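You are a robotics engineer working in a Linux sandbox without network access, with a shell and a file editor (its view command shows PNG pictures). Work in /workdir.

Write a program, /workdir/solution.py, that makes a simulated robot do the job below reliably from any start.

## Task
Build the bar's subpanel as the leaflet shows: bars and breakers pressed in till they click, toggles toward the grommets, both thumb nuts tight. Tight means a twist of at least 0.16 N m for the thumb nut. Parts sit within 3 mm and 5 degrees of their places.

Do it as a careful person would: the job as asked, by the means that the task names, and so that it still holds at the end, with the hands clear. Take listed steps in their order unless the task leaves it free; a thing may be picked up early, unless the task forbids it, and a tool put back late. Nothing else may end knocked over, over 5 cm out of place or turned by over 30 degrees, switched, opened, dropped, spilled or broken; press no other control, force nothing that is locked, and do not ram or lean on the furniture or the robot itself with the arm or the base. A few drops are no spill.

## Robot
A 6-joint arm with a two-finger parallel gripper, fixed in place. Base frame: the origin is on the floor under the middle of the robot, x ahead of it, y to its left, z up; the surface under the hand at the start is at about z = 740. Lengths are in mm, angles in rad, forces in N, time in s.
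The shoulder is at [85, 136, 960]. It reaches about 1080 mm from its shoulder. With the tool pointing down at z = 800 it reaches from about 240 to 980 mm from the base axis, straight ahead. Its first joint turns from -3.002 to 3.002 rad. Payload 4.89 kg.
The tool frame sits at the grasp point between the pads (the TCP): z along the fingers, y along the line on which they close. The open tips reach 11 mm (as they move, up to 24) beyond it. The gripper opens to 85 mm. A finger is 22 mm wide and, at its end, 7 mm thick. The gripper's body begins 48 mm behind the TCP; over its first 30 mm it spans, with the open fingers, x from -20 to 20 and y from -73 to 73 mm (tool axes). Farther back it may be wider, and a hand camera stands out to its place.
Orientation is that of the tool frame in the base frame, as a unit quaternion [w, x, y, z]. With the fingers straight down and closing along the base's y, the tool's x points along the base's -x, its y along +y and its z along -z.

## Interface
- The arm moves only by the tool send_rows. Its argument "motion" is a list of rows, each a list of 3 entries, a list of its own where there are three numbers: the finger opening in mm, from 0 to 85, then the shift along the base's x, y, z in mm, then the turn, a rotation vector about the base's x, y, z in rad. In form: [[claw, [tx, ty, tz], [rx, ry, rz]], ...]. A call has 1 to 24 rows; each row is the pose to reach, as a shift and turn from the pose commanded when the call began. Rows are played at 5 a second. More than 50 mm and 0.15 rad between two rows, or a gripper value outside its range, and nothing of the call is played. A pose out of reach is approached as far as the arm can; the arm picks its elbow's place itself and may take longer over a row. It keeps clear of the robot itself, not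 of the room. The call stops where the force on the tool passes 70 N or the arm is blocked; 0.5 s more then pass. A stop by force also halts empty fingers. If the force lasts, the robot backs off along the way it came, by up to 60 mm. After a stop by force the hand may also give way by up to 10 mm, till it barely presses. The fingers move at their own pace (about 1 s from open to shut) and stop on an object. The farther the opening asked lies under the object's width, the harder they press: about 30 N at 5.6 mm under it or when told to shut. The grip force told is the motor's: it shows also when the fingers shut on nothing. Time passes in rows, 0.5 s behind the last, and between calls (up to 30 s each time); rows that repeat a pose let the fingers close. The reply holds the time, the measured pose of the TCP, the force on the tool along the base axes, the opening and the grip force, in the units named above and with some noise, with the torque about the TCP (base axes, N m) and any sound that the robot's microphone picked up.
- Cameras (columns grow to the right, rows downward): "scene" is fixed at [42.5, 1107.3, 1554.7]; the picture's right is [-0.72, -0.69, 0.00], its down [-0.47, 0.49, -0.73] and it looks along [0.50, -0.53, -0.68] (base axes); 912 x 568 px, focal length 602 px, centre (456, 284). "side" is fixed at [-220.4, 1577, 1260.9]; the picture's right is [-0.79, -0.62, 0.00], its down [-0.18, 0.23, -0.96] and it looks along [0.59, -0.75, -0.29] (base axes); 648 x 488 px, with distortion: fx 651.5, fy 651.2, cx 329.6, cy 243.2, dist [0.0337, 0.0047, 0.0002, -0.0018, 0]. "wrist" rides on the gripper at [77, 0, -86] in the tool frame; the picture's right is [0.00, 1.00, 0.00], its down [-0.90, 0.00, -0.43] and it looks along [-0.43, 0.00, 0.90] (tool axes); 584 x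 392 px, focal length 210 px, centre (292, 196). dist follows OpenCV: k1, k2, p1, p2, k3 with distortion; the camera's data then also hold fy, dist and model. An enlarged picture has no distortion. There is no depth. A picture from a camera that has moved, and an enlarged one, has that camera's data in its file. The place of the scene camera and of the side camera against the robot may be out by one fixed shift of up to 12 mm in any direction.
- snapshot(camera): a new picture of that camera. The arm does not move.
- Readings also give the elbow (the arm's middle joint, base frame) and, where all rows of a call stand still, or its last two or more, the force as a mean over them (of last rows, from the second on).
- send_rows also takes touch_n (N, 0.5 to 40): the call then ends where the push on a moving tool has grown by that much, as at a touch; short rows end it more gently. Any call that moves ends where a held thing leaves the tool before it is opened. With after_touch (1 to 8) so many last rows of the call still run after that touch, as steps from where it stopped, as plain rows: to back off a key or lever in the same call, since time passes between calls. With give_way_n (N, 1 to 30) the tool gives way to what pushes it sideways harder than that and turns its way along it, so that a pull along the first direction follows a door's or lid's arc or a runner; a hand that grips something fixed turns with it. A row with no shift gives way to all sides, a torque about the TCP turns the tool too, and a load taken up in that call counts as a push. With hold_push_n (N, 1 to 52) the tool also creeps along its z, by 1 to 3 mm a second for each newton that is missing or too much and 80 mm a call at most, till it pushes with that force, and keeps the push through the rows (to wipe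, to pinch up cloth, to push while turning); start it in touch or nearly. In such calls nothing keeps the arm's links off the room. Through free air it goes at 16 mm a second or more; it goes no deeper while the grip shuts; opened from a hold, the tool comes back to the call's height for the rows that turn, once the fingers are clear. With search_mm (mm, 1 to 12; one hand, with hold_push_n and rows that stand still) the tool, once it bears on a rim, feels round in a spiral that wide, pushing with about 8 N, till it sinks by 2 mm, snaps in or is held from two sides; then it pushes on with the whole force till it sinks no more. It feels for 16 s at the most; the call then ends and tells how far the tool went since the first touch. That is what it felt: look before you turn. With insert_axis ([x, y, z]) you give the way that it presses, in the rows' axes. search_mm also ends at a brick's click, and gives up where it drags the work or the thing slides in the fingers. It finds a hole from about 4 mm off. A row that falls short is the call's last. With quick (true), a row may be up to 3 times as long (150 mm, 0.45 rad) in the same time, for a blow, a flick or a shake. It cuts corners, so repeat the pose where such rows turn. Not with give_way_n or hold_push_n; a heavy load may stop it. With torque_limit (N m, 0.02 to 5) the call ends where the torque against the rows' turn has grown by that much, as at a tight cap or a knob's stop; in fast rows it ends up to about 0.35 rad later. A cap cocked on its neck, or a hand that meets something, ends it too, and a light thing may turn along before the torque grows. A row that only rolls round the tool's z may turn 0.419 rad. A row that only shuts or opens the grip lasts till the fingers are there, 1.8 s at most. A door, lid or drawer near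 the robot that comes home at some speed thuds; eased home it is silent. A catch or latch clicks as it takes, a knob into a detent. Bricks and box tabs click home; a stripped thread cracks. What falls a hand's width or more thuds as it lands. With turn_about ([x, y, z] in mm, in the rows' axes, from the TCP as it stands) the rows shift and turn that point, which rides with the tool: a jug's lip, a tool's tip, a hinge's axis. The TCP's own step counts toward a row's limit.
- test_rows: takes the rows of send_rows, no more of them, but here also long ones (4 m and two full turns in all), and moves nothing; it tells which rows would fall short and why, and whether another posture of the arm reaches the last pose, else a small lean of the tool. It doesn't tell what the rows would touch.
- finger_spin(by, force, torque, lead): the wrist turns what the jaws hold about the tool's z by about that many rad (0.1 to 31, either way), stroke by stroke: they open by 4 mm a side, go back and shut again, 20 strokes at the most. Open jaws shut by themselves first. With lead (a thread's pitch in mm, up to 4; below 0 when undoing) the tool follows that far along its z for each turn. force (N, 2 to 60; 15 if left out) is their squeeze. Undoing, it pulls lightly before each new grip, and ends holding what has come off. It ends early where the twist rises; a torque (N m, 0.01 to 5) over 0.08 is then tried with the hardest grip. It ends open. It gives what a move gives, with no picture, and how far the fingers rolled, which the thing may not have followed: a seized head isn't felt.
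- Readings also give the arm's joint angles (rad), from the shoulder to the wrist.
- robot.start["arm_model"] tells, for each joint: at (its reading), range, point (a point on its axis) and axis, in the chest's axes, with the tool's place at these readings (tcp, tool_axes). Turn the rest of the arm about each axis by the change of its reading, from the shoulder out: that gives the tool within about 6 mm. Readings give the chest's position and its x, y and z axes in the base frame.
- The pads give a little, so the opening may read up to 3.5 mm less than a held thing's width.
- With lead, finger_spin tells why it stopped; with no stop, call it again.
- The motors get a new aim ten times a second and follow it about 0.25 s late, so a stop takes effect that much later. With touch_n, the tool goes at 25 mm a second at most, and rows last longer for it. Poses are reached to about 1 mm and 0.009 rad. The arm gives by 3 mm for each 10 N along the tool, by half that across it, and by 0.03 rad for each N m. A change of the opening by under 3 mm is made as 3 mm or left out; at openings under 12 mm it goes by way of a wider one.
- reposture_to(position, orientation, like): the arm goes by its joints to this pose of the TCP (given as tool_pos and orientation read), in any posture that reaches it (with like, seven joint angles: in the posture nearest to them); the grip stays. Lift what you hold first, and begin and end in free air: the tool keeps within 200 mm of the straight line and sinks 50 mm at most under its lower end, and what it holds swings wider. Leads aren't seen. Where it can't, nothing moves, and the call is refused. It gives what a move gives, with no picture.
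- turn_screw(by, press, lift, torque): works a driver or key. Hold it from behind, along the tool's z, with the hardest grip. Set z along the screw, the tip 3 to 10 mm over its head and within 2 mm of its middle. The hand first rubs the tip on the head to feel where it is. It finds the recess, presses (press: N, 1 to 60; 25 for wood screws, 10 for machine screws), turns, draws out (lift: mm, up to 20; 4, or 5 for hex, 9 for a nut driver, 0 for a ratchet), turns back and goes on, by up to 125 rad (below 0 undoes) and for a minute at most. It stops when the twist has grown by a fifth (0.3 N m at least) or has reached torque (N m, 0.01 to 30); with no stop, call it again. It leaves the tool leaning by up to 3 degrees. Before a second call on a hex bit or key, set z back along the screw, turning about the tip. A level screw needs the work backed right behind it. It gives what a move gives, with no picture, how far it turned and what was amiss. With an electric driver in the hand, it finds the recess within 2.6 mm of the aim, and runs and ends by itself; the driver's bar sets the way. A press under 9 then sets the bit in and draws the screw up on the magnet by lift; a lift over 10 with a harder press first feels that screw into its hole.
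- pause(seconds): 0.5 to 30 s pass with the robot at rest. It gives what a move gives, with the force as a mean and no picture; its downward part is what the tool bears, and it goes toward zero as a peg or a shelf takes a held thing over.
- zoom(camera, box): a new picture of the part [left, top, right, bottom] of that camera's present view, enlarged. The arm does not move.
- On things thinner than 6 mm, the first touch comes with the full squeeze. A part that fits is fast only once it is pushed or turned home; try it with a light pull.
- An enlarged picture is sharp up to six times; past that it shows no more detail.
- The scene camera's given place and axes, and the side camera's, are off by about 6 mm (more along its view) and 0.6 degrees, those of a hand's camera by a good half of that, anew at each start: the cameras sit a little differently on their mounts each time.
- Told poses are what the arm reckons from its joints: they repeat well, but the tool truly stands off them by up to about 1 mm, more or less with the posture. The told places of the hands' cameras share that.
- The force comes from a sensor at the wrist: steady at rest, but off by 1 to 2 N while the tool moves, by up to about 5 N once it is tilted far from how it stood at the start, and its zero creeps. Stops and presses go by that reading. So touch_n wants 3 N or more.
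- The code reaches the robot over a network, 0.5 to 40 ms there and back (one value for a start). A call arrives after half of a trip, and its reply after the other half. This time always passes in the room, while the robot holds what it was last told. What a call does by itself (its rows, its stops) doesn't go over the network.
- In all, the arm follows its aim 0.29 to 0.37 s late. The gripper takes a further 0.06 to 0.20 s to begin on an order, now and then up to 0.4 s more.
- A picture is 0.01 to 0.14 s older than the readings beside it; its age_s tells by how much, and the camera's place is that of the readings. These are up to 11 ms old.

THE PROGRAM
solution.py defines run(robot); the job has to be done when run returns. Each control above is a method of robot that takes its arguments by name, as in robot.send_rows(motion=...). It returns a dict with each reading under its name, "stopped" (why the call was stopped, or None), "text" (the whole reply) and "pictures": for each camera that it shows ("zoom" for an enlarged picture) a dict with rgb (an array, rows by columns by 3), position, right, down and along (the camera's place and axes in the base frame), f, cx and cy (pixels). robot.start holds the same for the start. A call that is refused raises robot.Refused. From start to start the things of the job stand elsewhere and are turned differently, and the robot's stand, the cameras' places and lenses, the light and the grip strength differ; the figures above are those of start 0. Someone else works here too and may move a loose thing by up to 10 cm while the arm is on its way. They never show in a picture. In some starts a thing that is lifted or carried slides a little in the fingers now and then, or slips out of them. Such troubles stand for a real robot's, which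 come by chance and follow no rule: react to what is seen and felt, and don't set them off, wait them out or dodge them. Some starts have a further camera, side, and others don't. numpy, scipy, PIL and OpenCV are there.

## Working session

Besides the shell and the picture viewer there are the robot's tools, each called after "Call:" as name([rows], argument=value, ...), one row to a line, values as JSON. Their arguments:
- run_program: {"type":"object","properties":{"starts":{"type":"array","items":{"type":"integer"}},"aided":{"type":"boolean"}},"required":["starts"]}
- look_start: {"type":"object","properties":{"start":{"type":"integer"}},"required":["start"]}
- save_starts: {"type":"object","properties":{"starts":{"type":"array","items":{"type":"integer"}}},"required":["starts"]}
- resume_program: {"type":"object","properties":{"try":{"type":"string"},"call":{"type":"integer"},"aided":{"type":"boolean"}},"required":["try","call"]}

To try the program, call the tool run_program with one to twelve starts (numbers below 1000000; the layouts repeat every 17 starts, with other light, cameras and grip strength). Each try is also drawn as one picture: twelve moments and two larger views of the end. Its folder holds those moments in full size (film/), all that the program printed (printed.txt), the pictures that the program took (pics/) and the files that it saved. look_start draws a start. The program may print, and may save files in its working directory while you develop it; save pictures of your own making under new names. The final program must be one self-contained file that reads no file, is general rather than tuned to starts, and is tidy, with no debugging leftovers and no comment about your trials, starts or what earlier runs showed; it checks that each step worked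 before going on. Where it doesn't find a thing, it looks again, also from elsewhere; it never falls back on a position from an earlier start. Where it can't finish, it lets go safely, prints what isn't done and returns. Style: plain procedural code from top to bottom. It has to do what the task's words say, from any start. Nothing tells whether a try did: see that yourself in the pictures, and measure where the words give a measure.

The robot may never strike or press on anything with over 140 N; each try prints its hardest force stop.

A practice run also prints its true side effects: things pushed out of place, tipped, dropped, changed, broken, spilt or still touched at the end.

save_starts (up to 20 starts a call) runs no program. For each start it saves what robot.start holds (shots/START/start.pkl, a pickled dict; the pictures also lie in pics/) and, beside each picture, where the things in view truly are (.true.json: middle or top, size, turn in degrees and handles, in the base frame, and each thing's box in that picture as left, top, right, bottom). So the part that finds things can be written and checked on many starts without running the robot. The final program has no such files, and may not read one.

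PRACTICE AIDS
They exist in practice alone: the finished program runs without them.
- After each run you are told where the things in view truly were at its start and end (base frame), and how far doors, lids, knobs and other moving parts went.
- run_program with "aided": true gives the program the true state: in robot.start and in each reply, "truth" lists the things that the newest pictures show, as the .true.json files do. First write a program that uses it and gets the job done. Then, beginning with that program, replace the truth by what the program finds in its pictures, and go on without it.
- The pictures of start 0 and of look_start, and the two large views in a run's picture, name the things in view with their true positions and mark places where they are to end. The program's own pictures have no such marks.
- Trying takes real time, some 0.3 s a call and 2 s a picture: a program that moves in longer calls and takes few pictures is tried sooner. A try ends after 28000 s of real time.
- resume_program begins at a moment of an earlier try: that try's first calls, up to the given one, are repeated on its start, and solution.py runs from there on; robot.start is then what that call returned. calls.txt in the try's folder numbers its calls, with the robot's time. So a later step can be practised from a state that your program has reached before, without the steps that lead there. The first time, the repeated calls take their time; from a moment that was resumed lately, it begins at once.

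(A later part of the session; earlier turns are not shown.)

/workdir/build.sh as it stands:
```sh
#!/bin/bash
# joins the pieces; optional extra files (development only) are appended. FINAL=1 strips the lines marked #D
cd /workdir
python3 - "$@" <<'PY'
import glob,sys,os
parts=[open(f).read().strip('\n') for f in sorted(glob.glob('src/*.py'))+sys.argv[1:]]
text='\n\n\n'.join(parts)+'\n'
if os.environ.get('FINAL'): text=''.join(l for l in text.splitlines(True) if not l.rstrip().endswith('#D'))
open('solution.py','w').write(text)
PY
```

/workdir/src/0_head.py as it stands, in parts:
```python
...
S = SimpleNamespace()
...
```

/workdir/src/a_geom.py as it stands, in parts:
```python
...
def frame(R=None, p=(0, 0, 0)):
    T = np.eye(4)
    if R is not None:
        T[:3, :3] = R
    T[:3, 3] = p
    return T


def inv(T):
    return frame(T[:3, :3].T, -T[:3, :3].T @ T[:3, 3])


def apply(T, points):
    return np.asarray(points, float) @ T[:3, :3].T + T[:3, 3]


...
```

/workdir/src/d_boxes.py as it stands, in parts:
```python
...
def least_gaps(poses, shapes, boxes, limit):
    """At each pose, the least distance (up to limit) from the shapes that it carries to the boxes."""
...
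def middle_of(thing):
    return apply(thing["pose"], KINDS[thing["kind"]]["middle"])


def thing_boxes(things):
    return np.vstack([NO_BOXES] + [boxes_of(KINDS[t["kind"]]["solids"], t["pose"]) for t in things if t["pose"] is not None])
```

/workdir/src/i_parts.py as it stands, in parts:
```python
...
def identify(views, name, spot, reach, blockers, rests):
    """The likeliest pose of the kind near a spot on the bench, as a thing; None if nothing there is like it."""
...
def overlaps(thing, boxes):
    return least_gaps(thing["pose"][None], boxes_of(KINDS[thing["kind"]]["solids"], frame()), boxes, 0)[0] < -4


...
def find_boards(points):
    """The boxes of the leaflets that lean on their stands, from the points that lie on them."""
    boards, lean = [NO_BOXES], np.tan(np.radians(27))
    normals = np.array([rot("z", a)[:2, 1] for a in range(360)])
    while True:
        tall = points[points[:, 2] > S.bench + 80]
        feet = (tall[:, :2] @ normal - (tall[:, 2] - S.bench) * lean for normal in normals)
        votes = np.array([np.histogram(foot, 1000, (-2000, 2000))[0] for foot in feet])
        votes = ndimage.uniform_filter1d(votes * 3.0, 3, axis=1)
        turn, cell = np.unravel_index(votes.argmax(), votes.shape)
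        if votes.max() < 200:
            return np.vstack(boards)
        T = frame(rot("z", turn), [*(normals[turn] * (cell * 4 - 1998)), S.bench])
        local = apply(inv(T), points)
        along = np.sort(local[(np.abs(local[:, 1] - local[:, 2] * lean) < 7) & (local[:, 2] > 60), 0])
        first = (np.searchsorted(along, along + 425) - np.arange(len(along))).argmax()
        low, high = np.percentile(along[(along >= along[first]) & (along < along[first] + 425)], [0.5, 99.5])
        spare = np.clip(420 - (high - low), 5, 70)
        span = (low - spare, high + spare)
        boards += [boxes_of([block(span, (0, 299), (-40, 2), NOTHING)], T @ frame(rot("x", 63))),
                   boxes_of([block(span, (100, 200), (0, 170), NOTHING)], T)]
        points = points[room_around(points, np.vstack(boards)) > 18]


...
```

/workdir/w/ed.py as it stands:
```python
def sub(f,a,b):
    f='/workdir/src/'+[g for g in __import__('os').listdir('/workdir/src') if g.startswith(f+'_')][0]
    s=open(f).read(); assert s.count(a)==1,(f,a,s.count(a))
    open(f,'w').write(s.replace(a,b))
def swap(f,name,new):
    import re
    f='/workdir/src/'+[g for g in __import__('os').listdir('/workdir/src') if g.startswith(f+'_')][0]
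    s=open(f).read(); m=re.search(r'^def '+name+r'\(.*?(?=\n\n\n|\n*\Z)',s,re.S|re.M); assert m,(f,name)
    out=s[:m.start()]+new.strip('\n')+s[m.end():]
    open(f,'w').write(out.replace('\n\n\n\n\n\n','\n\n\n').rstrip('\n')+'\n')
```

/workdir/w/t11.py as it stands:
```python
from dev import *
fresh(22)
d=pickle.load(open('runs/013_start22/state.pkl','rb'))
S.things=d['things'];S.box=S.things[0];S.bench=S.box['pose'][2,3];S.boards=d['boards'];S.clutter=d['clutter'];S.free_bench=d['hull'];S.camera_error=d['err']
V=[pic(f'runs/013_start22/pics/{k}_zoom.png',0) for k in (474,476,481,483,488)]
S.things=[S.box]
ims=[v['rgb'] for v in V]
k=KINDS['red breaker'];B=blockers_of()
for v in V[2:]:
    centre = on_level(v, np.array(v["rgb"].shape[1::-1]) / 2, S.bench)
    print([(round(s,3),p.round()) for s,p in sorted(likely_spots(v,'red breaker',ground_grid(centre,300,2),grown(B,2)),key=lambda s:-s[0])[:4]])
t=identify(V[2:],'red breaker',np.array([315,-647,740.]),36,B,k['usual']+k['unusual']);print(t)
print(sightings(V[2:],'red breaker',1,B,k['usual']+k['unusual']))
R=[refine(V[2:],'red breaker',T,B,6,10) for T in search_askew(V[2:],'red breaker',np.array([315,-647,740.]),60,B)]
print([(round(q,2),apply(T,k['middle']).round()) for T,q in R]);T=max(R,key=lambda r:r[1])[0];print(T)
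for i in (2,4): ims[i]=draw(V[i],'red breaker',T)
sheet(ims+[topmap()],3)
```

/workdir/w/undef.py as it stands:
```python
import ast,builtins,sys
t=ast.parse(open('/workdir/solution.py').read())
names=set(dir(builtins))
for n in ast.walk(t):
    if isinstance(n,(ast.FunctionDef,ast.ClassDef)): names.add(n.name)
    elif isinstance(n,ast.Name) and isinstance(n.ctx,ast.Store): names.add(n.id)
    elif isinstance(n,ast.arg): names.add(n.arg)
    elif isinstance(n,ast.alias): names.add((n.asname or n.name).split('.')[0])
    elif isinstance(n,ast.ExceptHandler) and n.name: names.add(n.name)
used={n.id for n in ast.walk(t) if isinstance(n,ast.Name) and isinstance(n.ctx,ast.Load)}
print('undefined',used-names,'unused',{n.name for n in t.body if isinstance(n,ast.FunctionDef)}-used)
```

View /workdir/w/a.png

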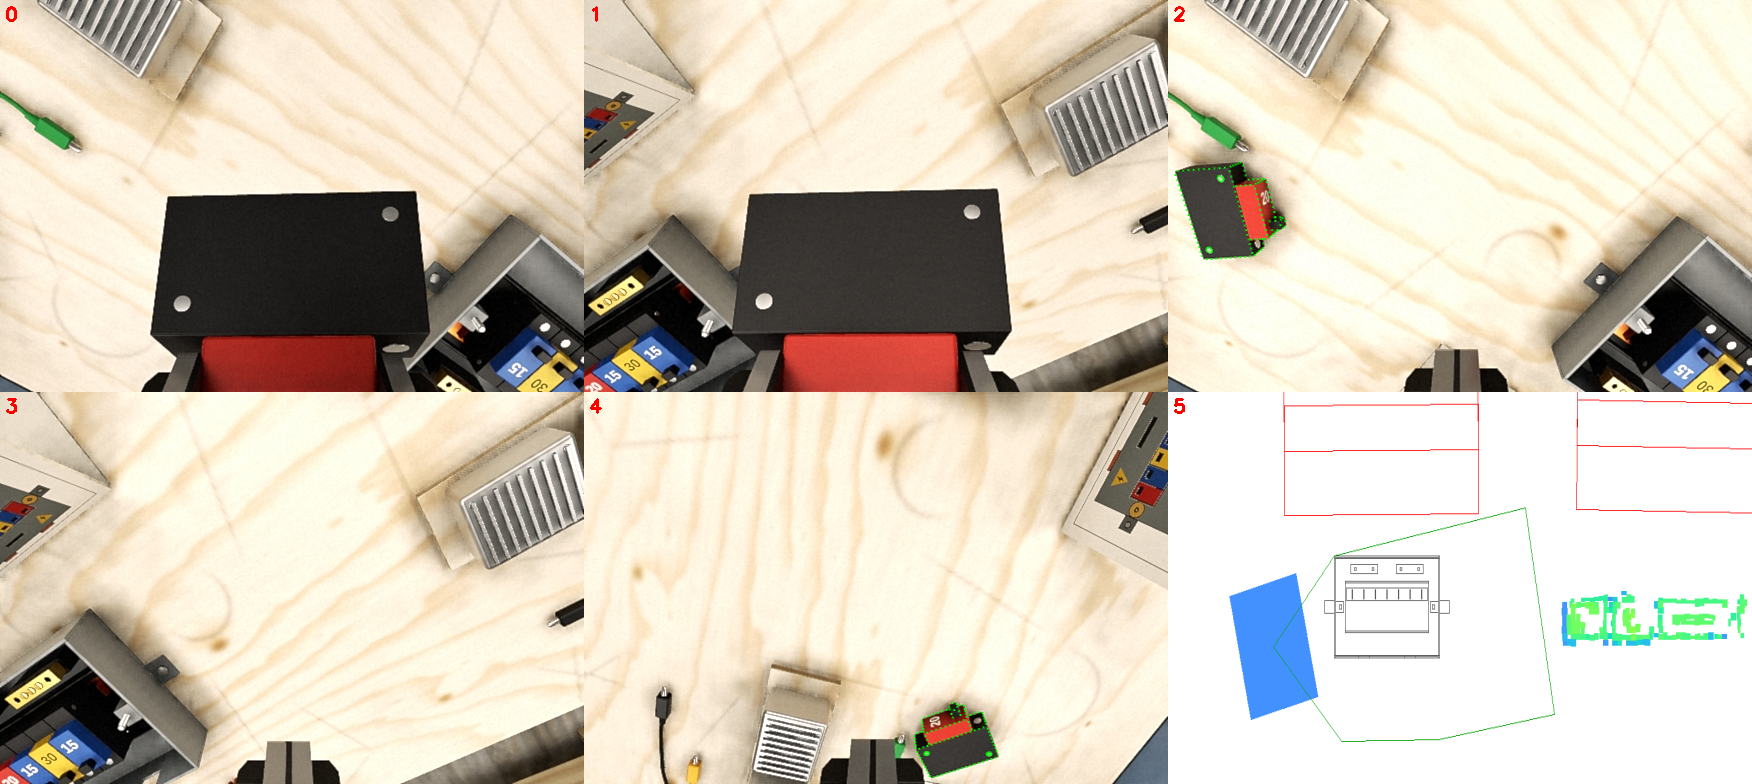

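```bash
cd /workdir && cat > w/t11b.py <<'E'
exec(open('w/t11.py').read().split('for v in V[2:]')[0])
t=identify(V[2:],'red breaker',np.array([328,-640,740.]),.75*k['radius'],B,k['usual']+k['unusual']);print(t['quality'],middle_of(t),overlaps(t,B),apply(inv(S.box['pose']),middle_of(t)))
own=thing_boxes([t])
print([round(least_gaps(frame()[None],own,B[i:i+1],50)[0]) for i in range(4)],[v['f'] for v in V],S.lens['f'])
E
OMP_NUM_THREADS=1 PYTHONPATH=w python3 w/t11b.py
```

```text
Traceback (most recent call last):
  File "/workdir/w/t11b.py", line 1, in <module>
    exec(open('w/t11.py').read().split('for v in V[2:]')[0])
    ~~~~^^^^^^^^^^^^^^^^^^^^^^^^^^^^^^^^^^^^^^^^^^^^^^^^^^^^
  File "<string>", line 1, in <module>
  File "/workdir/w/dev.py", line 3, in <module>
    from util import *
  File "/workdir/w/util.py", line 1, in <module>
    import cv2,numpy as np,pickle
ModuleNotFoundError: No module named 'cv2'
```

```bash
cd /workdir && OMP_NUM_THREADS=1 python3 w/t11b.py
```

```text
0.8112250480675501 [ 316.24 -646.32  751.57] True [407.67 134.24  11.58]
[50, 50, -15, 50] [471.6, 471.6, 471.1, 471.1, 471.1] 210.5
peak MB 162 cpu 1
```

```bash
cd /workdir && python3 - <<'E'
import sys; sys.path.insert(0,'w')
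from ed import *
sub('i','''        spare = np.clip(420 - (high - low), 5, 70)
        span = (low - spare, high + spare)
''','''        # What was not seen of its width is most likely at the end that is far from the work.
        work = apply(inv(T), S.box["pose"][:3, 3])[0]
        span = [end + s * np.clip(420 - (high - low), 5, 70 if s * (end - work) > 0 else 25) for s, end in ((-1, low), (1, high))]
''')
E
./build.sh w/dbg.py && python3 w/undef.py
```

```text
undefined set() unused set()
```

Call:
run_program(starts=[49,43,39,46,38,34,36,48])

```text
start 49: the program ran to its end; ended at 2174 s after 1007 calls; force stops 0; side effects: none; picture: runs/015_start49/film.png
truly, at the start (base frame, mm): cable grommet middle [807.0, -99.0, 755.0], turned -26.0 degrees; cable grommet middle [904.0, -104.0, 755.0], turned 178.0 degrees; subpanel cover middle [1069.0, 262.0, 762.0], turned -71.0 degrees; main breaker middle [679.0, -147.0, 765.0], turned -30.0 degrees; red breaker middle [622.0, -192.0, 774.0], turned 44.0 degrees; blue breaker middle [791.0, 115.0, 752.0], turned 174.0 degrees; yellow breaker middle [778.0, -260.0, 752.0], turned -42.0 degrees; blue breaker middle [726.0, -24.0, 752.0], turned 29.0 degrees; red breaker middle [586.0, -6.0, 752.0], turned 59.0 degrees; neutral bar middle [716.0, 166.0, 746.0], turned -25.0 degrees; ground bar middle [701.0, 71.0, 746.0], turned -131.0 degrees; thumb nut middle [572.0, -101.0, 751.0], turned -68.0 degrees; thumb nut middle [857.0, 239.0, 751.0], turned 33.0 degrees
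truly, at the end (base frame, mm): cable grommet middle [892.0, 133.0, 781.0], turned 45.0 degrees; cable grommet middle [821.0, 62.0, 781.0], turned 45.0 degrees; subpanel cover middle [912.0, 42.0, 806.0], turned -135.0 degrees; main breaker middle [957.0, 87.0, 786.0], turned -135.0 degrees; red breaker middle [930.0, 60.0, 786.0], turned -135.0 degrees; blue breaker middle [876.0, 7.0, 786.0], turned -135.0 degrees; yellow breaker middle [894.0, 24.0, 786.0], turned -135.0 degrees; blue breaker middle [912.0, 42.0, 786.0], turned -135.0 degrees; red breaker middle [858.0, -11.0, 786.0], turned -135.0 degrees; neutral bar middle [990.0, 35.0, 783.0], turned -135.0 degrees; ground bar middle [920.0, -36.0, 782.0], turned 45.0 degrees; thumb nut middle [840.0, -30.0, 815.0], turned -59.0 degrees; thumb nut middle [984.0, 115.0, 815.0], turned 97.0 degrees; subpanel leaflet middle [1077.0, -123.0, 873.0], turned -135.0 degrees; green plug middle [657.0, -336.0, 746.0], turned -135.0 degrees; cover rest middle [1085.0, 240.0, 746.0], turned -140.0 degrees
The subpanel is built.

start 43: the program ran to its end; ended at 1315 s after 721 calls; force stops 0; side effects: none; picture: runs/015_start43/film.png
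truly, at the start (base frame, mm): cable grommet middle [763.0, -124.0, 755.0], turned -42.0 degrees; cable grommet middle [973.0, -106.0, 755.0], turned 59.0 degrees; subpanel cover middle [1083.0, 185.0, 762.0], turned 114.0 degrees; main breaker middle [733.0, -31.0, 765.0], turned -167.0 degrees; red breaker middle [649.0, -93.0, 752.0], turned 26.0 degrees; blue breaker middle [763.0, -232.0, 752.0], turned 58.0 degrees; yellow breaker middle [596.0, -203.0, 752.0], turned 98.0 degrees; blue breaker middle [736.0, -357.0, 752.0], turned 138.0 degrees; red breaker middle [605.0, -28.0, 752.0], turned -30.0 degrees; neutral bar middle [781.0, 133.0, 746.0], turned 121.0 degrees; ground bar middle [670.0, 44.0, 746.0], turned 38.0 degrees; thumb nut middle [858.0, 154.0, 751.0], turned -44.0 degrees; thumb nut middle [669.0, -272.0, 751.0], turned 99.0 degrees; yellow plug middle [454.0, -331.0, 746.0], turned -135.0 degrees; black plug middle [486.0, -250.0, 746.0], turned -135.0 degrees; red plug middle [560.0, -465.0, 746.0], turned -135.0 degrees
truly, at the end (base frame, mm): cable grommet middle [892.0, 62.0, 781.0], turned 45.0 degrees; cable grommet middle [973.0, -106.0, 755.0], turned 59.0 degrees; subpanel cover middle [1083.0, 185.0, 762.0], turned 114.0 degrees; main breaker middle [957.0, 17.0, 786.0], turned -135.0 degrees; red breaker middle [858.0, -82.0, 786.0], turned -135.0 degrees; blue breaker middle [912.0, -28.0, 786.0], turned -135.0 degrees; yellow breaker middle [894.0, -46.0, 786.0], turned -135.0 degrees; blue breaker middle [876.0, -64.0, 786.0], turned -135.0 degrees; red breaker middle [930.0, -10.0, 786.0], turned -135.0 degrees; neutral bar middle [990.0, -35.0, 783.0], turned -135.0 degrees; ground bar middle [919.0, -106.0, 783.0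], turned 45.0 degrees; thumb nut middle [858.0, 154.0, 751.0], turned -44.0 degrees; thumb nut middle [669.0, -272.0, 751.0], turned 99.0 degrees; cover rest middle [1095.0, 138.0, 746.0], turned -151.0 degrees; subpanel leaflet middle [1049.0, -211.0, 873.0], turned -135.0 degrees
Stopped: there is no room to take the grommet
Not done: grommet, cover, thumb nut, thumb nut

start 39: the program ran to its end; ended at 1432 s after 651 calls; force stops 0; side effects: none; picture: runs/015_start39/film.png
truly, at the start (base frame, mm): cable grommet middle [824.0, -303.0, 755.0], turned 27.0 degrees; cable grommet middle [629.0, -351.0, 755.0], turned 98.0 degrees; subpanel cover middle [974.0, -453.0, 762.0], turned 104.0 degrees; main breaker middle [461.0, -430.0, 765.0], turned 25.0 degrees; red breaker middle [359.0, -343.0, 752.0], turned -107.0 degrees; blue breaker middle [567.0, -586.0, 752.0], turned -153.0 degrees; yellow breaker middle [421.0, -671.0, 752.0], turned 143.0 degrees; blue breaker middle [719.0, -331.0, 774.0], turned 14.0 degrees; red breaker middle [437.0, -539.0, 774.0], turned -163.0 degrees; neutral bar middle [557.0, -411.0, 746.0], turned 76.0 degrees; ground bar middle [664.0, -397.0, 746.0], turned 172.0 degrees; thumb nut middle [785.0, -406.0, 751.0], turned -119.0 degrees; thumb nut middle [612.0, -305.0, 751.0], turned 177.0 degrees; black plug middle [267.0, -370.0, 746.0], turned -180.0 degrees
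truly, at the end (base frame, mm): cable grommet middle [675.0, -437.0, 781.0], turned 0.0 degrees; cable grommet middle [774.0, -437.0, 781.0], turned 0.0 degrees; subpanel cover middle [725.0, -516.0, 806.0], turned 180.0 degrees; main breaker middle [788.0, -515.0, 786.0], turned 180.0 degrees; red breaker middle [649.0, -515.0, 786.0], turned 180.0 degrees; blue breaker middle [674.0, -515.0, 786.0], turned -180.0 degrees; yellow breaker middle [700.0, -515.0, 786.0], turned -180.0 degrees; blue breaker middle [725.0, -515.0, 786.0], turned -180.0 degrees; red breaker middle [750.0, -515.0, 786.0], turned 180.0 degrees; neutral bar middle [775.0, -575.0, 783.0], turned 0.0 degrees; ground bar middle [675.0, -575.0, 783.0], turned 180.0 degrees; thumb nut middle [827.0, -515.0, 815.0], turned 113.0 degrees; thumb nut middle [623.0, -515.0, 815.0], turned -57.0 degrees; subpanel leaflet middle [733.0, -750.0, 873.0], turned 180.0 degrees; cover rest middle [942.0, -439.0, 746.0], turned -171.0 degrees; green plug middle [277.0, -602.0, 746.0], turned 180.0 degrees
The subpanel is built.

start 46: the program ran to its end; ended at 2107 s after 899 calls; force stops 0; side effects: none; picture: runs/015_start46/film.png
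truly, at the start (base frame, mm): cable grommet middle [701.0, -398.0, 755.0], turned 46.0 degrees; cable grommet middle [710.0, -237.0, 755.0], turned -158.0 degrees; subpanel cover middle [419.0, -556.0, 762.0], turned 127.0 degrees; main breaker middle [805.0, -335.0, 765.0], turned -104.0 degrees; red breaker middle [927.0, -142.0, 752.0], turned 162.0 degrees; blue breaker middle [641.0, -175.0, 752.0], turned -105.0 degrees; yellow breaker middle [788.0, -29.0, 752.0], turned -12.0 degrees; blue breaker middle [786.0, -178.0, 752.0], turned 120.0 degrees; red breaker middle [688.0, -107.0, 752.0], turned -136.0 degrees; neutral bar middle [864.0, -229.0, 746.0], turned 67.0 degrees; ground bar middle [750.0, -381.0, 746.0], turned 120.0 degrees; thumb nut middle [710.0, -474.0, 751.0], turned -107.0 degrees; thumb nut middle [435.0, -383.0, 751.0], turned -11.0 degrees; subpanel leaflet middle [408.0, -160.0, 873.0], turned 45.0 degrees; cover rest middle [419.0, -556.0, 746.0], turned 37.0 degrees
truly, at the end (base frame, mm): cable grommet middle [664.0, -346.0, 781.0], turned 46.0 degrees; cable grommet middle [593.0, -416.0, 781.0], turned -135.0 degrees; subpanel cover middle [573.0, -325.0, 806.0], turned 45.0 degrees; main breaker middle [528.0, -370.0, 786.0], turned 45.0 degrees; red breaker middle [627.0, -271.0, 786.0], turned 45.0 degrees; blue breaker middle [609.0, -289.0, 786.0], turned 45.0 degrees; yellow breaker middle [591.0, -307.0, 786.0], turned 45.0 degrees; blue breaker middle [573.0, -325.0, 786.0], turned 45.0 degrees; red breaker middle [555.0, -343.0, 786.0], turned 45.0 degrees; neutral bar middle [495.0, -318.0, 783.0], turned -135.0 degrees; ground bar middle [566.0, -247.0, 783.0], turned -135.0 degrees; thumb nut middle [501.0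, -397.0, 815.0], turned 180.0 degrees; thumb nut middle [645.0, -253.0, 815.0], turned -29.0 degrees; subpanel leaflet middle [408.0, -160.0, 873.0], turned 45.0 degrees; green plug middle [828.0, 53.0, 746.0], turned 45.0 degrees; cover rest middle [419.0, -556.0, 746.0], turned 37.0 degrees
The subpanel is built.

start 38: the program ran to its end; ended at 1536 s after 739 calls; force stops 0; side effects: none; picture: runs/015_start38/film.png
truly, at the start (base frame, mm): cable grommet middle [533.0, -402.0, 755.0], turned 76.0 degrees; cable grommet middle [468.0, -371.0, 755.0], turned 26.0 degrees; subpanel cover middle [845.0, -140.0, 762.0], turned -15.0 degrees; main breaker middle [706.0, -554.0, 765.0], turned 38.0 degrees; red breaker middle [588.0, -554.0, 752.0], turned 75.0 degrees; blue breaker middle [410.0, -454.0, 752.0], turned -70.0 degrees; yellow breaker middle [588.0, -348.0, 752.0], turned -124.0 degrees; blue breaker middle [461.0, -574.0, 752.0], turned 55.0 degrees; red breaker middle [640.0, -657.0, 752.0], turned 127.0 degrees; neutral bar middle [603.0, -471.0, 746.0], turned 149.0 degrees; ground bar middle [670.0, -220.0, 746.0], turned 41.0 degrees; thumb nut middle [775.0, -519.0, 750.0], turned -96.0 degrees; thumb nut middle [690.0, -299.0, 751.0], turned -176.0 degrees
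truly, at the end (base frame, mm): cable grommet middle [751.0, -291.0, 781.0], turned -134.0 degrees; cable grommet middle [680.0, -362.0, 781.0], turned -135.0 degrees; subpanel cover middle [771.0, -383.0, 806.0], turned 45.0 degrees; main breaker middle [816.0, -337.0, 786.0], turned -135.0 degrees; red breaker middle [717.0, -435.0, 786.0], turned -135.0 degrees; blue breaker middle [771.0, -382.0, 786.0], turned -135.0 degrees; yellow breaker middle [753.0, -399.0, 786.0], turned -135.0 degrees; blue breaker middle [735.0, -417.0, 786.0], turned -135.0 degrees; red breaker middle [789.0, -364.0, 786.0], turned -135.0 degrees; neutral bar middle [849.0, -389.0, 783.0], turned 45.0 degrees; ground bar middle [778.0, -459.0, 783.0], turned 45.0 degrees; thumb nut middle [775.0, -519.0, 750.0], turned -96.0 degrees; thumb nut middle [843.0, -309.0, 815.0], turned 165.0 degrees; cover rest middle [885.0, -125.0, 746.0], turned -128.0 degrees; subpanel leaflet middle [936.0, -547.0, 873.0], turned -135.0 degrees
Stopped: there is no room to take the thumb nut
Not done: thumb nut

start 34: the program ran to its end; ended at 2061 s after 903 calls; force stops 0; side effects: none; picture: runs/015_start34/film.png
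truly, at the start (base frame, mm): cable grommet middle [437.0, 711.0, 755.0], turned 111.0 degrees; cable grommet middle [481.0, 475.0, 755.0], turned -57.0 degrees; subpanel cover middle [514.0, 906.0, 762.0], turned -3.0 degrees; main breaker middle [634.0, 387.0, 765.0], turned 79.0 degrees; red breaker middle [428.0, 559.0, 752.0], turned 60.0 degrees; blue breaker middle [425.0, 314.0, 752.0], turned -123.0 degrees; yellow breaker middle [526.0, 361.0, 752.0], turned 114.0 degrees; blue breaker middle [414.0, 426.0, 752.0], turned 95.0 degrees; red breaker middle [660.0, 442.0, 752.0], turned -99.0 degrees; neutral bar middle [533.0, 493.0, 746.0], turned 106.0 degrees; ground bar middle [529.0, 781.0, 746.0], turned 153.0 degrees; thumb nut middle [487.0, 716.0, 751.0], turned 40.0 degrees; thumb nut middle [748.0, 407.0, 751.0], turned -96.0 degrees
truly, at the end (base frame, mm): cable grommet middle [536.0, 675.0, 781.0], turned 90.0 degrees; cable grommet middle [537.0, 575.0, 781.0], turned 90.0 degrees; subpanel cover middle [615.0, 625.0, 806.0], turned 90.0 degrees; main breaker middle [615.0, 689.0, 786.0], turned -90.0 degrees; red breaker middle [615.0, 650.0, 786.0], turned -90.0 degrees; blue breaker middle [615.0, 574.0, 786.0], turned -90.0 degrees; yellow breaker middle [615.0, 600.0, 786.0], turned -90.0 degrees; blue breaker middle [615.0, 625.0, 786.0], turned -90.0 degrees; red breaker middle [615.0, 549.0, 786.0], turned -90.0 degrees; neutral bar middle [675.0, 675.0, 783.0], turned 90.0 degrees; ground bar middle [675.0, 575.0, 783.0], turned 90.0 degrees; thumb nut middle [615.0, 727.0, 815.0], turned -173.0 degrees; thumb nut middle [615.0, 523.0, 815.0], turned -69.0 degrees; subpanel leaflet middle [827.0, 658.0, 873.0], turned -89.0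 degrees; green plug middle [702.0, 177.0, 746.0], turned -90.0 degrees; black plug middle [470.0, 167.0, 746.0], turned -90.0 degrees
solution.py:1573: RuntimeWarning: invalid value encountered in arccos
  say("take", thing["kind"], width, quality, step_of(thing["pose"], T, np.eye(3), kind["middle"]), "lean", np.degrees(np.arccos(-S.tool[2, 2])), "cramped" * S.cramped)  #D
The subpanel is built.

start 36: the program ran to its end; ended at 422 s after 224 calls; force stops 0; side effects: none; picture: runs/015_start36/film.png
truly, at the start (base frame, mm): cable grommet middle [516.0, -484.0, 755.0], turned -25.0 degrees; cable grommet middle [714.0, -519.0, 755.0], turned -30.0 degrees; subpanel cover middle [853.0, -568.0, 762.0], turned -89.0 degrees; main breaker middle [379.0, -409.0, 765.0], turned 154.0 degrees; red breaker middle [324.0, -570.0, 752.0], turned 29.0 degrees; blue breaker middle [256.0, -428.0, 752.0], turned -81.0 degrees; yellow breaker middle [463.0, -639.0, 752.0], turned 43.0 degrees; blue breaker middle [289.0, -758.0, 752.0], turned 77.0 degrees; red breaker middle [431.0, -528.0, 752.0], turned -130.0 degrees; neutral bar middle [658.0, -477.0, 746.0], turned 5.0 degrees; ground bar middle [496.0, -714.0, 746.0], turned 162.0 degrees; thumb nut middle [728.0, -421.0, 751.0], turned -177.0 degrees; thumb nut middle [563.0, -422.0, 751.0], turned 87.0 degrees; black plug middle [167.0, -470.0, 746.0], turned -180.0 degrees
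truly, at the end (base frame, mm): cable grommet middle [516.0, -484.0, 755.0], turned -25.0 degrees; cable grommet middle [714.0, -519.0, 755.0], turned -30.0 degrees; subpanel cover middle [853.0, -568.0, 762.0], turned -89.0 degrees; main breaker middle [379.0, -409.0, 765.0], turned 154.0 degrees; red breaker middle [324.0, -570.0, 752.0], turned 29.0 degrees; blue breaker middle [256.0, -428.0, 752.0], turned -81.0 degrees; yellow breaker middle [463.0, -639.0, 752.0], turned 43.0 degrees; blue breaker middle [265.0, -709.0, 752.0], turned 95.0 degrees; red breaker middle [431.0, -528.0, 752.0], turned -130.0 degrees; neutral bar middle [674.0, -685.0, 782.0], turned 180.0 degrees; ground bar middle [496.0, -714.0, 746.0], turned 162.0 degrees; thumb nut middle [728.0, -421.0, 751.0], turned -177.0 degrees; thumb nut middle [563.0, -422.0, 751.0], turned 87.0 degrees; subpanel leaflet middle [622.0, -849.0, 873.0], turned 179.0 degrees; cover rest middle [892.0, -522.0, 746.0], turned 171.0 degrees
Stopped: there is no room to take the bar
Not done: bar, bar, main breaker, red breaker, blue breaker, yellow breaker, blue breaker, red breaker, grommet, grommet, cover, thumb nut, thumb nut

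start 48: the program ran to its end; ended at 1601 s after 739 calls; force stops 0; side effects: none; picture: runs/015_start48/film.png
truly, at the start (base frame, mm): cable grommet middle [593.0, 270.0, 755.0], turned -164.0 degrees; cable grommet middle [747.0, 161.0, 755.0], turned 148.0 degrees; subpanel cover middle [755.0, 638.0, 762.0], turned -17.0 degrees; main breaker middle [655.0, 152.0, 765.0], turned -57.0 degrees; red breaker middle [1003.0, 51.0, 752.0], turned -158.0 degrees; blue breaker middle [840.0, 188.0, 774.0], turned -68.0 degrees; yellow breaker middle [882.0, 14.0, 752.0], turned 169.0 degrees; blue breaker middle [744.0, 41.0, 752.0], turned 91.0 degrees; red breaker middle [895.0, 98.0, 752.0], turned -23.0 degrees; neutral bar middle [607.0, 473.0, 746.0], turned -49.0 degrees; ground bar middle [703.0, 473.0, 746.0], turned -151.0 degrees; thumb nut middle [614.0, 369.0, 751.0], turned 178.0 degrees; thumb nut middle [672.0, 287.0, 751.0], turned -58.0 degrees
truly, at the end (base frame, mm): cable grommet middle [737.0, 325.0, 781.0], turned 90.0 degrees; cable grommet middle [737.0, 424.0, 781.0], turned -90.0 degrees; subpanel cover middle [816.0, 375.0, 806.0], turned 90.0 degrees; main breaker middle [815.0, 439.0, 786.0], turned -90.0 degrees; red breaker middle [815.0, 400.0, 786.0], turned -90.0 degrees; blue breaker middle [815.0, 375.0, 786.0], turned -90.0 degrees; yellow breaker middle [815.0, 350.0, 786.0], turned -90.0 degrees; blue breaker middle [815.0, 324.0, 786.0], turned -90.0 degrees; red breaker middle [815.0, 299.0, 786.0], turned -90.0 degrees; neutral bar middle [875.0, 425.0, 783.0], turned -90.0 degrees; ground bar middle [875.0, 325.0, 783.0], turned -90.0 degrees; thumb nut middle [815.0, 477.0, 815.0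], turned -64.0 degrees; thumb nut middle [815.0, 273.0, 815.0], turned 67.0 degrees; subpanel leaflet middle [1042.0, 434.0, 873.0], turned -88.0 degrees; green plug middle [902.0, -73.0, 746.0], turned -90.0 degrees; cover rest middle [755.0, 638.0, 746.0], turned -107.0 degrees
The subpanel is built.
```

```bash
cd /workdir && cat > w/sum.sh <<'E'
#!/bin/bash
# summary of a run's logs
for d in /workdir/runs/$1_start*; do echo "== $(basename $d)"; grep -E "${2:-TROUBLE|seek|after slip|NOT ARR|END|closer}" $d/log.txt | sed 's/stopped in row//; s/the held thing left the tool.*/left/; s/slipped out of the fingers/SLIP/' | cut -c1-${3:-170}; done
E
chmod +x w/sum.sh; w/sum.sh 015
```

```text
== 015_start34
529s TROUBLE the grommet SLIP (484.8 638.3 841.5) (-11.85 -130.76 101.3) gap 0  6: left
531s after slip 0 21.9 (0.05 -0.3 -0.18)
555s seek red breaker ((0.87 (450.79 507.14 750.9)))
555s seek grommet ((0.78 (489.06 634.34 746.93)))
1518s TROUBLE the thumb nut SLIP (638.6 459.9 882.5) (165.8 23.91 142.29) gap 0  4: left
1519s after slip 0 25.5 (-0.17 -0.48 -1.06)
1543s seek thumb nut ((0.82 (635.99 400.96 756.06)))
2061s END 13 MB 459 cpu 191.38
== 015_start36
228s TROUBLE the bar did not click (673.1 -674.9 864.2) (-49.46 60.42 124.19) gap 70 None
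244s seek bar ((0.64 (672.71 -686.8 779.4)) (0.63 (672.88 -686.93 780.48)) (0.62 (672.88 -685.9 783.79)))
244s TROUBLE there is no room to take the bar (670.3 -626.1 1040.8) (-46.73 11.62 300.79) gap 70 None
282s TROUBLE there is no room to take the bar (670.9 -626.6 1040.3) (-47.33 12.12 300.29) gap 70 None
298s TROUBLE there is no room to take the bar (670.7 -626.9 1040.5) (-47.13 12.42 300.49) gap 70 None
315s TROUBLE there is no room to take the bar (670.6 -626.6 1040.5) (-47.03 12.12 300.49) gap 70 None
330s TROUBLE there is no room to take the bar (669.7 -626.6 1040.8) (-46.13 12.12 300.79) gap 70 None
348s TROUBLE there is no room to take the bar (669.9 -626.1 1040.3) (-46.33 11.62 300.29) gap 70 None
364s TROUBLE there is no room to take the bar (670.2 -625.8 1040.7) (-46.63 11.32 300.69) gap 70 None
380s TROUBLE there is no room to take the bar (670.3 -626.5 1040.9) (-46.73 12.02 300.89) gap 70 None
397s TROUBLE there is no room to take the bar (670.3 -626.4 1039.7) (-46.73 11.92 299.69) gap 70 None
413s TROUBLE there is no room to take the bar (670.5 -626.4 1039.9) (-46.93 11.92 299.89) gap 70 None
422s END 0 MB 469 cpu 119.32
== 015_start38
652s TROUBLE the yellow breaker is not where it was (591.5 -345.8 829.6) (101.11 -152.39 89.62) gap 83.1 None
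676s seek yellow breaker ((0.91 (528.09 -333.69 752.2)))
698s TROUBLE the yellow breaker SLIP (501.7 -340.8 840) (160.85 -219.63 100) gap 21.1  6: left
699s after slip 0 17.4 (-0.47 0.55 0.44)
722s seek yellow breaker ((0.87 (496.19 -350.3 751.83)))
722s seek grommet ((0.73 (532.93 -413.57 754.46)))
722s seek grommet ((0.83 (436.22 -380.3 754.34)))
1371s TROUBLE there is no room to take the thumb nut (843.2 -309.4 887.5) (-102.1 0.5 147.58) gap 37.4 None
1387s TROUBLE there is no room to take the thumb nut (849.1 -260.9 1040) (-140.65 -29.53 300.08) gap 37.4 None
1403s TROUBLE there is no room to take the thumb nut (849.4 -260.8 1040.7) (-140.93 -29.39 300.78) gap 37.4 None
1419s TROUBLE there is no room to take the thumb nut (849.9 -260.4 1039.7) (-141.57 -29.32 299.78) gap 37.4 None
1436s TROUBLE there is no room to take the thumb nut (849.6 -260.7 1040.1) (-141.14 -29.32 300.18) gap 37.4 None
1452s TROUBLE there is no room to take the thumb nut (849.6 -260.8 1039.8) (-141.07 -29.25 299.88) gap 37.4 None
1468s TROUBLE there is no room to take the thumb nut (849.7 -260.9 1039.7) (-141.07 -29.11 299.78) gap 37.4 None
1484s TROUBLE there is no room to take the thumb nut (849.3 -260.1 1040.3) (-141.36 -29.95 300.38) gap 37.4 None
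1501s TROUBLE there is no room to take the thumb nut (849.6 -260.4 1039.7) (-141.36 -29.53 299.78) gap 37.4 None
1517s TROUBLE there is no room to take the thumb nut (850 -260.9 1040.2) (-141.28 -28.89 300.28) gap 37.4 None
1533s TROUBLE there is no room to take the thumb nut (850 -261.4 1039.4) (-140.93 -28.54 299.48) gap 37.4 None
1536s END 12 MB 438 cpu 85.01
== 015_start39
814s TROUBLE the fingers missed the grommet (824.1 -303.5 774.5) (-98.65 -212.6 34.33) gap 26.9 None
833s seek grommet ((0.8 (769.4 -283.38 754.7)))
1432s END 13 MB 434 cpu 69.42
== 015_start43
209s TROUBLE the bar did not click (993.8 -39.6 866.9) (-50.15 65.86 127.06) gap 70.5 None
241s TROUBLE the bar did not click (988.4 -41 868.8) (-45.35 63.02 128.96) gap 70.9 None
312s TROUBLE the bar did not click (994.1 -39.5 867.4) (-50.43 66 127.56) gap 70.5 None
356s TROUBLE the bar did not click (990.9 -40.2 868) (-47.68 64.23 128.16) gap 70.9 None
434s TROUBLE the bar did not click (993.4 -39.8 866.8) (-49.73 65.72 126.96) gap 69.9 None
1092s TROUBLE there is no room to take the grommet (891.5 61.6 855.9) (-49.57 -78.04 116.06) gap 22 None
1114s TROUBLE there is no room to take the grommet (876.5 108.5 1039.7) (-72.17 -121.78 299.86) gap 22 None
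1136s TROUBLE there is no room to take the grommet (875.8 108.3 1039.9) (-71.53 -122.13 300.06) gap 22 None
1158s TROUBLE there is no room to take the grommet (875.9 108.6 1040) (-71.82 -122.27 300.16) gap 22 None
1179s TROUBLE there is no room to take the grommet (876.4 109.3 1039.2) (-72.66 -122.41 299.36) gap 22 None
1201s TROUBLE there is no room to take the grommet (876.4 108.2 1040.4) (-71.89 -121.64 300.56) gap 22 None
1223s TROUBLE there is no room to take the grommet (876.3 108.7 1039.8) (-72.17 -122.06 299.96) gap 22 None
1245s TROUBLE there is no room to take the grommet (876.4 108.3 1040.5) (-71.96 -121.71 300.66) gap 22 None
1266s TROUBLE there is no room to take the grommet (876.4 107.6 1039.4) (-71.46 -121.21 299.56) gap 22 None
1288s TROUBLE there is no room to take the grommet (876.2 109.1 1039.8) (-72.38 -122.41 299.96) gap 22 None
1308s TROUBLE there is no room to take the grommet (876.6 108.8 1040) (-72.45 -121.92 300.16) gap 22 None
1315s END 9 MB 465 cpu 131.72
== 015_start46
338s TROUBLE the bar SLIP (807.1 -152.6 837.4) (288.52 -43.82 97.66) gap 43.2  2: left
339s after slip 0 32.7 (-1.06 -0.93 4.2)
364s seek bar ((0.76 (812.93 -136.96 746.88)))
624s TROUBLE the blue breaker met something before it reached the bench (823.8 -217.8 786.3) (254.04 -101.62 46.56) gap 72  14: the force on the tool changed
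633s TROUBLE the blue breaker met something before it reached the bench (769.8 -366.9 786.9) (110.22 -168.42 47.15) gap 72  14: the force on the tool changed
839s TROUBLE the blue breaker SLIP (650.2 -167 833.6) (167.71 57.32 93.86) gap 52.4  6: left
841s after slip 0 31.7 (-0.78 0.52 0.22)
866s seek blue breaker ((0.84 (639.84 -173.33 752.16)))
1176s TROUBLE the grommet does not sit home (593.5 -416 869.4) (-48.88 -77.97 129.65) gap 70.3 None
1578s TROUBLE there is no room to take the thumb nut (500.5 -397.5 889.5) (-101.31 1.04 149.75) gap 38.4 None
1606s TROUBLE there is no room to take the thumb nut (544.5 -374.9 1040.4) (-54.27 -14.24 300.65) gap 38.4 None
1632s TROUBLE there is no room to take the thumb nut (544.6 -375 1040) (-54.27 -14.38 300.25) gap 38.4 None
1658s TROUBLE there is no room to take the thumb nut (545.1 -375.2 1040.1) (-54.06 -14.88 300.35) gap 38.4 None
1683s TROUBLE there is no room to take the thumb nut (544.5 -375.6 1039.8) (-54.77 -14.74 300.05) gap 38.4 None
1711s TROUBLE there is no room to take the thumb nut (544.5 -374.8 1040.4) (-54.2 -14.17 300.65) gap 38.4 None
1736s TROUBLE there is no room to take the thumb nut (544.4 -375.7 1039.7) (-54.91 -14.74 299.95) gap 38.4 None
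1762s TROUBLE there is no room to take the thumb nut (544.8 -375 1039.8) (-54.13 -14.53 300.05) gap 38.4 None
1788s TROUBLE there is no room to take the thumb nut (544.9 -375 1039.9) (-54.06 -14.6 300.15) gap 38.4 None
2106s END 13 MB 459 cpu 104.8
== 015_start48
206s TROUBLE the bar did not click (883.5 424.5 867.8) (-49.88 67.64 127.73) gap 70 None
238s TROUBLE the bar did not click (883.6 425.2 868.3) (-50.59 67.74 128.23) gap 70 None
638s TROUBLE the fingers met something beside the yellow breaker (861.3 31 778.5) (343.69 46.86 38.4) gap 54.5  15: the force on the tool changed
801s TROUBLE the red breaker is not where it was (890.1 103.2 829.5) (271.39 75.39 89.41) gap 83.2 None
820s seek red breaker ((0.84 (957.1 91.72 750.76)))
1602s END 13 MB 436 cpu 74.69
== 015_start49
233s TROUBLE the bar SLIP (682.6 97.4 837.7) (123.52 -200.21 97.79) gap 13.3  20: left
235s after slip 0 27.8 (-0.51 1.75 -2.06)
258s seek bar ((0.74 (707.79 39.06 747.47)))
444s TROUBLE the bar did not click (918.2 -35.8 864.6) (50.18 60.3 124.74) gap 70 None
485s TROUBLE the bar did not click (918.3 -36.3 865) (50.46 60.73 125.14) gap 70.3 None
569s TROUBLE the bar did not click (918.6 -36.2 864.8) (50.18 60.87 124.94) gap 70.3 None
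609s TROUBLE the bar did not click (918.6 -35.8 864.3) (49.9 60.58 124.44) gap 70 None
700s TROUBLE the bar did not click (918.8 -35.5 864.7) (49.54 60.51 124.84) gap 70 None
741s TROUBLE the bar did not click (919 -36.1 864.2) (49.82 61.08 124.34) gap 70 None
814s TROUBLE the bar did not click (917.8 -35 864.5) (49.9 59.45 124.64) gap 70 None
854s TROUBLE the bar did not click (918.8 -35.6 864.1) (49.61 60.58 124.24) gap 70.3 None
941s TROUBLE the bar did not click (917.8 -35.1 864) (49.97 59.52 124.14) gap 70 None
989s TROUBLE the main breaker is not where it was (695.9 -174.1 836.1) (305.37 1.82 96.24) gap 54.2 None
1012s seek main breaker ((0.89 (704.78 -75.41 764.34)))
1515s TROUBLE the grommet does not sit home (891.7 132.1 868.5) (-49.31 -77.52 128.6) gap 70 None
2174s END 13 MB 479 cpu 107.97
```

```bash
cd /workdir && w/sum.sh 015 "spin|straddle|SECURE thumb" | sed 's/the twist at the wrist rose to the torque asked for/TIGHT/'
```

```text
== 015_start34
1590s straddle lean 1
1653s spin 15 (-0.48 0.98 -0.49) rolled 14.99 6 F (-1.38 -0.28 -1.03) M (-0.07 -0.15 0) gap 35.6 None
1716s spin 15 (-1.28 -0.52 -1.59) rolled 14.99 6 F (-0.32 0.6 -1.03) M (0.01 -0.1 0) gap 34.3 None
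1755s spin 15 (-1.48 -0.22 -2.09) rolled 7.59 5 F (-0.24 0.59 -1.32) M (-0.08 -0.08 0.01) gap 34.8 TIGHT
1768s spin 1.5 (-1.28 -0.32 -1.99) rolled 0 2 F (-0.82 0.52 -1.58) M (-0.07 -0.12 0.02) gap 34.8 TIGHT
1772s SECURE thumb nut 0.06 0.14 0.18 False
1886s straddle lean 0
1940s spin 15 (-0.1 -0.21 -2.32) rolled 14.99 6 F (-0.38 0.94 -1.12) M (-0.1 -0.07 0.02) gap 34.3 None
2003s spin 15 (-0.2 -0.01 -4.62) rolled 14.99 7 F (-0.33 0.38 -0.93) M (-0.12 -0.09 0) gap 34.3 None
2042s spin 15 (-0 0.29 -5.92) rolled 7.94 5 F (-0.2 0.35 -1.1) M (-0.12 -0.03 0.01) gap 34.8 TIGHT
2054s spin 1.5 (-0.2 0.29 -5.82) rolled 0 2 F (-0.04 0.14 -0.77) M (-0.05 0.04 0.01) gap 34.8 TIGHT
2058s SECURE thumb nut 0.13 0.05 0.16 False
== 015_start36
== 015_start38
1189s straddle lean 0
1244s spin 15 (0.14 -0.19 -2.45) rolled 14.99 6 F (-0.48 -0.7 0.76) M (0.07 -0.08 0) gap 35.9 None
1306s spin 15 (0.44 -0.29 -4.35) rolled 14.99 6 F (-0.6 -0.58 1.14) M (0.06 -0.07 0) gap 35.9 None
1354s spin 15 (0.54 0.01 -5.45) rolled 8.05 6 F (-0.71 -0.69 1.17) M (0.1 -0.1 -0.01) gap 36.7 TIGHT
1367s spin 1.5 (0.64 -0.39 -5.35) rolled 0 2 F (-0.67 -0.99 1.04) M (0.1 -0.1 -0.01) gap 34.7 TIGHT
1371s SECURE thumb nut 0.28 0.62 0.39 False
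== 015_start39
1004s straddle lean 2.5
1057s spin 15 (1.91 0.5 -2.35) rolled 14.99 6 F (-0.99 -0.87 0.04) M (0.19 -0.03 0) gap 36.3 None
1120s spin 15 (0.81 -0 -3.55) rolled 14.99 6 F (0.74 -1.1 -0.07) M (0.13 0.05 0.01) gap 34.4 None
1165s spin 15 (0.11 0.5 -4.85) rolled 7.73 5 F (-0.03 -1.2 -0.45) M (0.16 -0.01 0.02) gap 34.9 TIGHT
1177s spin 1.5 (0.21 0.5 -4.95) rolled 0 2 F (0.03 -0.67 0.21) M (0.09 -0.01 0.02) gap 34.9 TIGHT
1181s SECURE thumb nut 0.41 1.39 0.18 False
1251s straddle lean 0
1314s spin 15 (-0.45 -0.05 -2.21) rolled 14.99 6 F (-0.23 -0.91 0.56) M (0.11 -0.02 0.01) gap 35.7 None
1376s spin 15 (-0.05 -0.15 -4.91) rolled 14.99 7 F (0.3 -1.03 0.02) M (0.13 0.08 -0.01) gap 35.7 None
1414s spin 15 (-0.75 -0.25 -6.31) rolled 7.84 5 F (1.24 -0.22 -0.32) M (0.04 0.23 0.01) gap 35.7 TIGHT
1426s spin 1.5 (-0.75 -0.25 -6.31) rolled 0 2 F (-0.13 -1.06 -0.81) M (0.16 0 -0.01) gap 34.9 TIGHT
1429s SECURE thumb nut 0.16 0.28 0.05 False
== 015_start43
== 015_start46
1396s straddle lean 0
1459s spin 15 (-0.25 1.42 -0.66) rolled 14.99 6 F (-0.27 -0.38 -0.05) M (0.04 -0.04 0.02) gap 35.2 None
1522s spin 15 (-0.25 0.42 -2.46) rolled 14.99 6 F (-1.32 0.59 0.13) M (-0.06 -0.14 0.02) gap 35.5 None
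1562s spin 15 (-0.05 0.92 -3.76) rolled 7.66 5 F (-0.83 0.03 0.15) M (0.02 -0.12 0) gap 34.4 TIGHT
1574s spin 1.5 (-0.25 0.92 -3.66) rolled 0 2 F (-1.45 0.23 -0.44) M (0 -0.21 0.02) gap 34.4 TIGHT
1578s SECURE thumb nut 0.82 1.87 0.29 False
1924s straddle lean 0
1986s spin 15 (-0.15 0.52 -1.33) rolled 14.99 7 F (-0.77 0.22 0.64) M (-0.04 -0.11 0.02) gap 34.4 None
2040s spin 15 (-0.05 0.72 -2.73) rolled 14.99 6 F (-1.04 0.15 0.26) M (-0.01 -0.14 0.02) gap 34.4 None
2087s spin 15 (-0.05 0.82 -3.43) rolled 7.84 5 F (-1.21 0.04 -0.07) M (0.01 -0.17 0.02) gap 34.4 TIGHT
2099s spin 1.5 (0.05 0.72 -3.43) rolled 0.02 2 F (-1.16 0.11 0.27) M (0 -0.22 0.03) gap 34.4 TIGHT
2103s SECURE thumb nut 0.1 0.7 0.3 False
== 015_start48
1175s straddle lean 0
1229s spin 15 (-0.94 0.15 -1.85) rolled 14.99 6 F (0.31 0.33 0.45) M (-0.05 0.06 0.01) gap 36 None
1292s spin 15 (-1.04 -0.55 -4.05) rolled 14.99 6 F (-0.01 0.64 0.2) M (-0.09 0.06 0.01) gap 36 None
1342s spin 15 (-1.54 -0.15 -4.85) rolled 8.45 6 F (0.53 0.59 0.69) M (-0.1 0.1 0.01) gap 36.9 TIGHT
1355s spin 1.5 (-1.54 -0.05 -4.75) rolled 0 2 F (0.66 0.68 0.65) M (-0.08 0.14 0.02) gap 34.8 TIGHT
1359s SECURE thumb nut 0.61 1.89 0.39 False
1427s straddle lean 0
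1480s spin 15 (-0.31 -0.25 -1.43) rolled 14.99 6 F (0.94 0.54 1.03) M (-0.08 0.14 0.01) gap 34.4 None
1543s spin 15 (-0.11 -0.35 -4.03) rolled 14.99 7 F (0.92 0.41 0.9) M (-0.09 0.14 0.02) gap 34.4 None
1582s spin 15 (-0.11 -0.25 -4.93) rolled 8.31 5 F (0.99 0.64 1.5) M (-0.09 0.15 0.02) gap 34.8 TIGHT
1594s spin 1.5 (-0.01 -0.25 -4.83) rolled 0 2 F (0.21 0.85 0.62) M (-0.13 0 0.01) gap 34.8 TIGHT
1598s SECURE thumb nut 0.31 -0.46 0.27 False
== 015_start49
1717s straddle lean 4
1772s spin 15 (1.89 -0.74 0.7) rolled 14.99 6 F (-0.79 -0.26 -0.78) M (0.05 -0.04 0.02) gap 34.3 None
1833s spin 15 (-0.21 -0.54 3.8) rolled 10.31 5 F (0.11 -0.18 0.86) M (-0.03 -0.04 0) gap 0 the grip shut on nothing
1835s spin 15 (-0.11 -0.54 3.8) rolled 0 0 F (-0.32 0.17 -0.71) M (0.02 -0.04 0) gap 0 the jaws are shut, and hold nothing
1837s spin 15 (-0.11 -0.54 3.8) rolled 0 0 F (-0.37 0.21 -0.69) M (0.05 -0.06 0.01) gap 0 the jaws are shut, and hold nothing
1845s straddle lean 3.5
1906s spin 15 (0.1 0.24 -0.28) rolled 12.39 7 F (-0.86 -0.07 -0.22) M (-0.02 -0.11 0.01) gap 34.3 TIGHT
1918s spin 1.5 (0.2 0.24 -0.28) rolled 0 2 F (-0.39 0.46 0.09) M (-0.03 -0.06 0) gap 34.3 TIGHT
1922s SECURE thumb nut 0.15 0.88 0.15 False
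1999s straddle lean 0
2053s spin 15 (0.96 -0.69 -2.58) rolled 14.99 6 F (-0.5 0.03 -0.25) M (0.01 -0.08 0.02) gap 35.7 None
2116s spin 15 (0.76 -0.99 -4.38) rolled 14.99 7 F (-0.19 -0.34 -0.32) M (0.06 -0.06 0.01) gap 34.3 None
2155s spin 15 (0.66 -0.59 -5.98) rolled 7.96 5 F (-0.16 -0.3 -0.57) M (0.09 -0.03 -0.01) gap 34.3 TIGHT
2167s spin 1.5 (0.76 -0.59 -5.98) rolled 0 2 F (-0.18 -0.25 -0.19) M (0.09 -0.03 0.01) gap 34.3 TIGHT
2171s SECURE thumb nut 0.3 0.06 0.26 False
```

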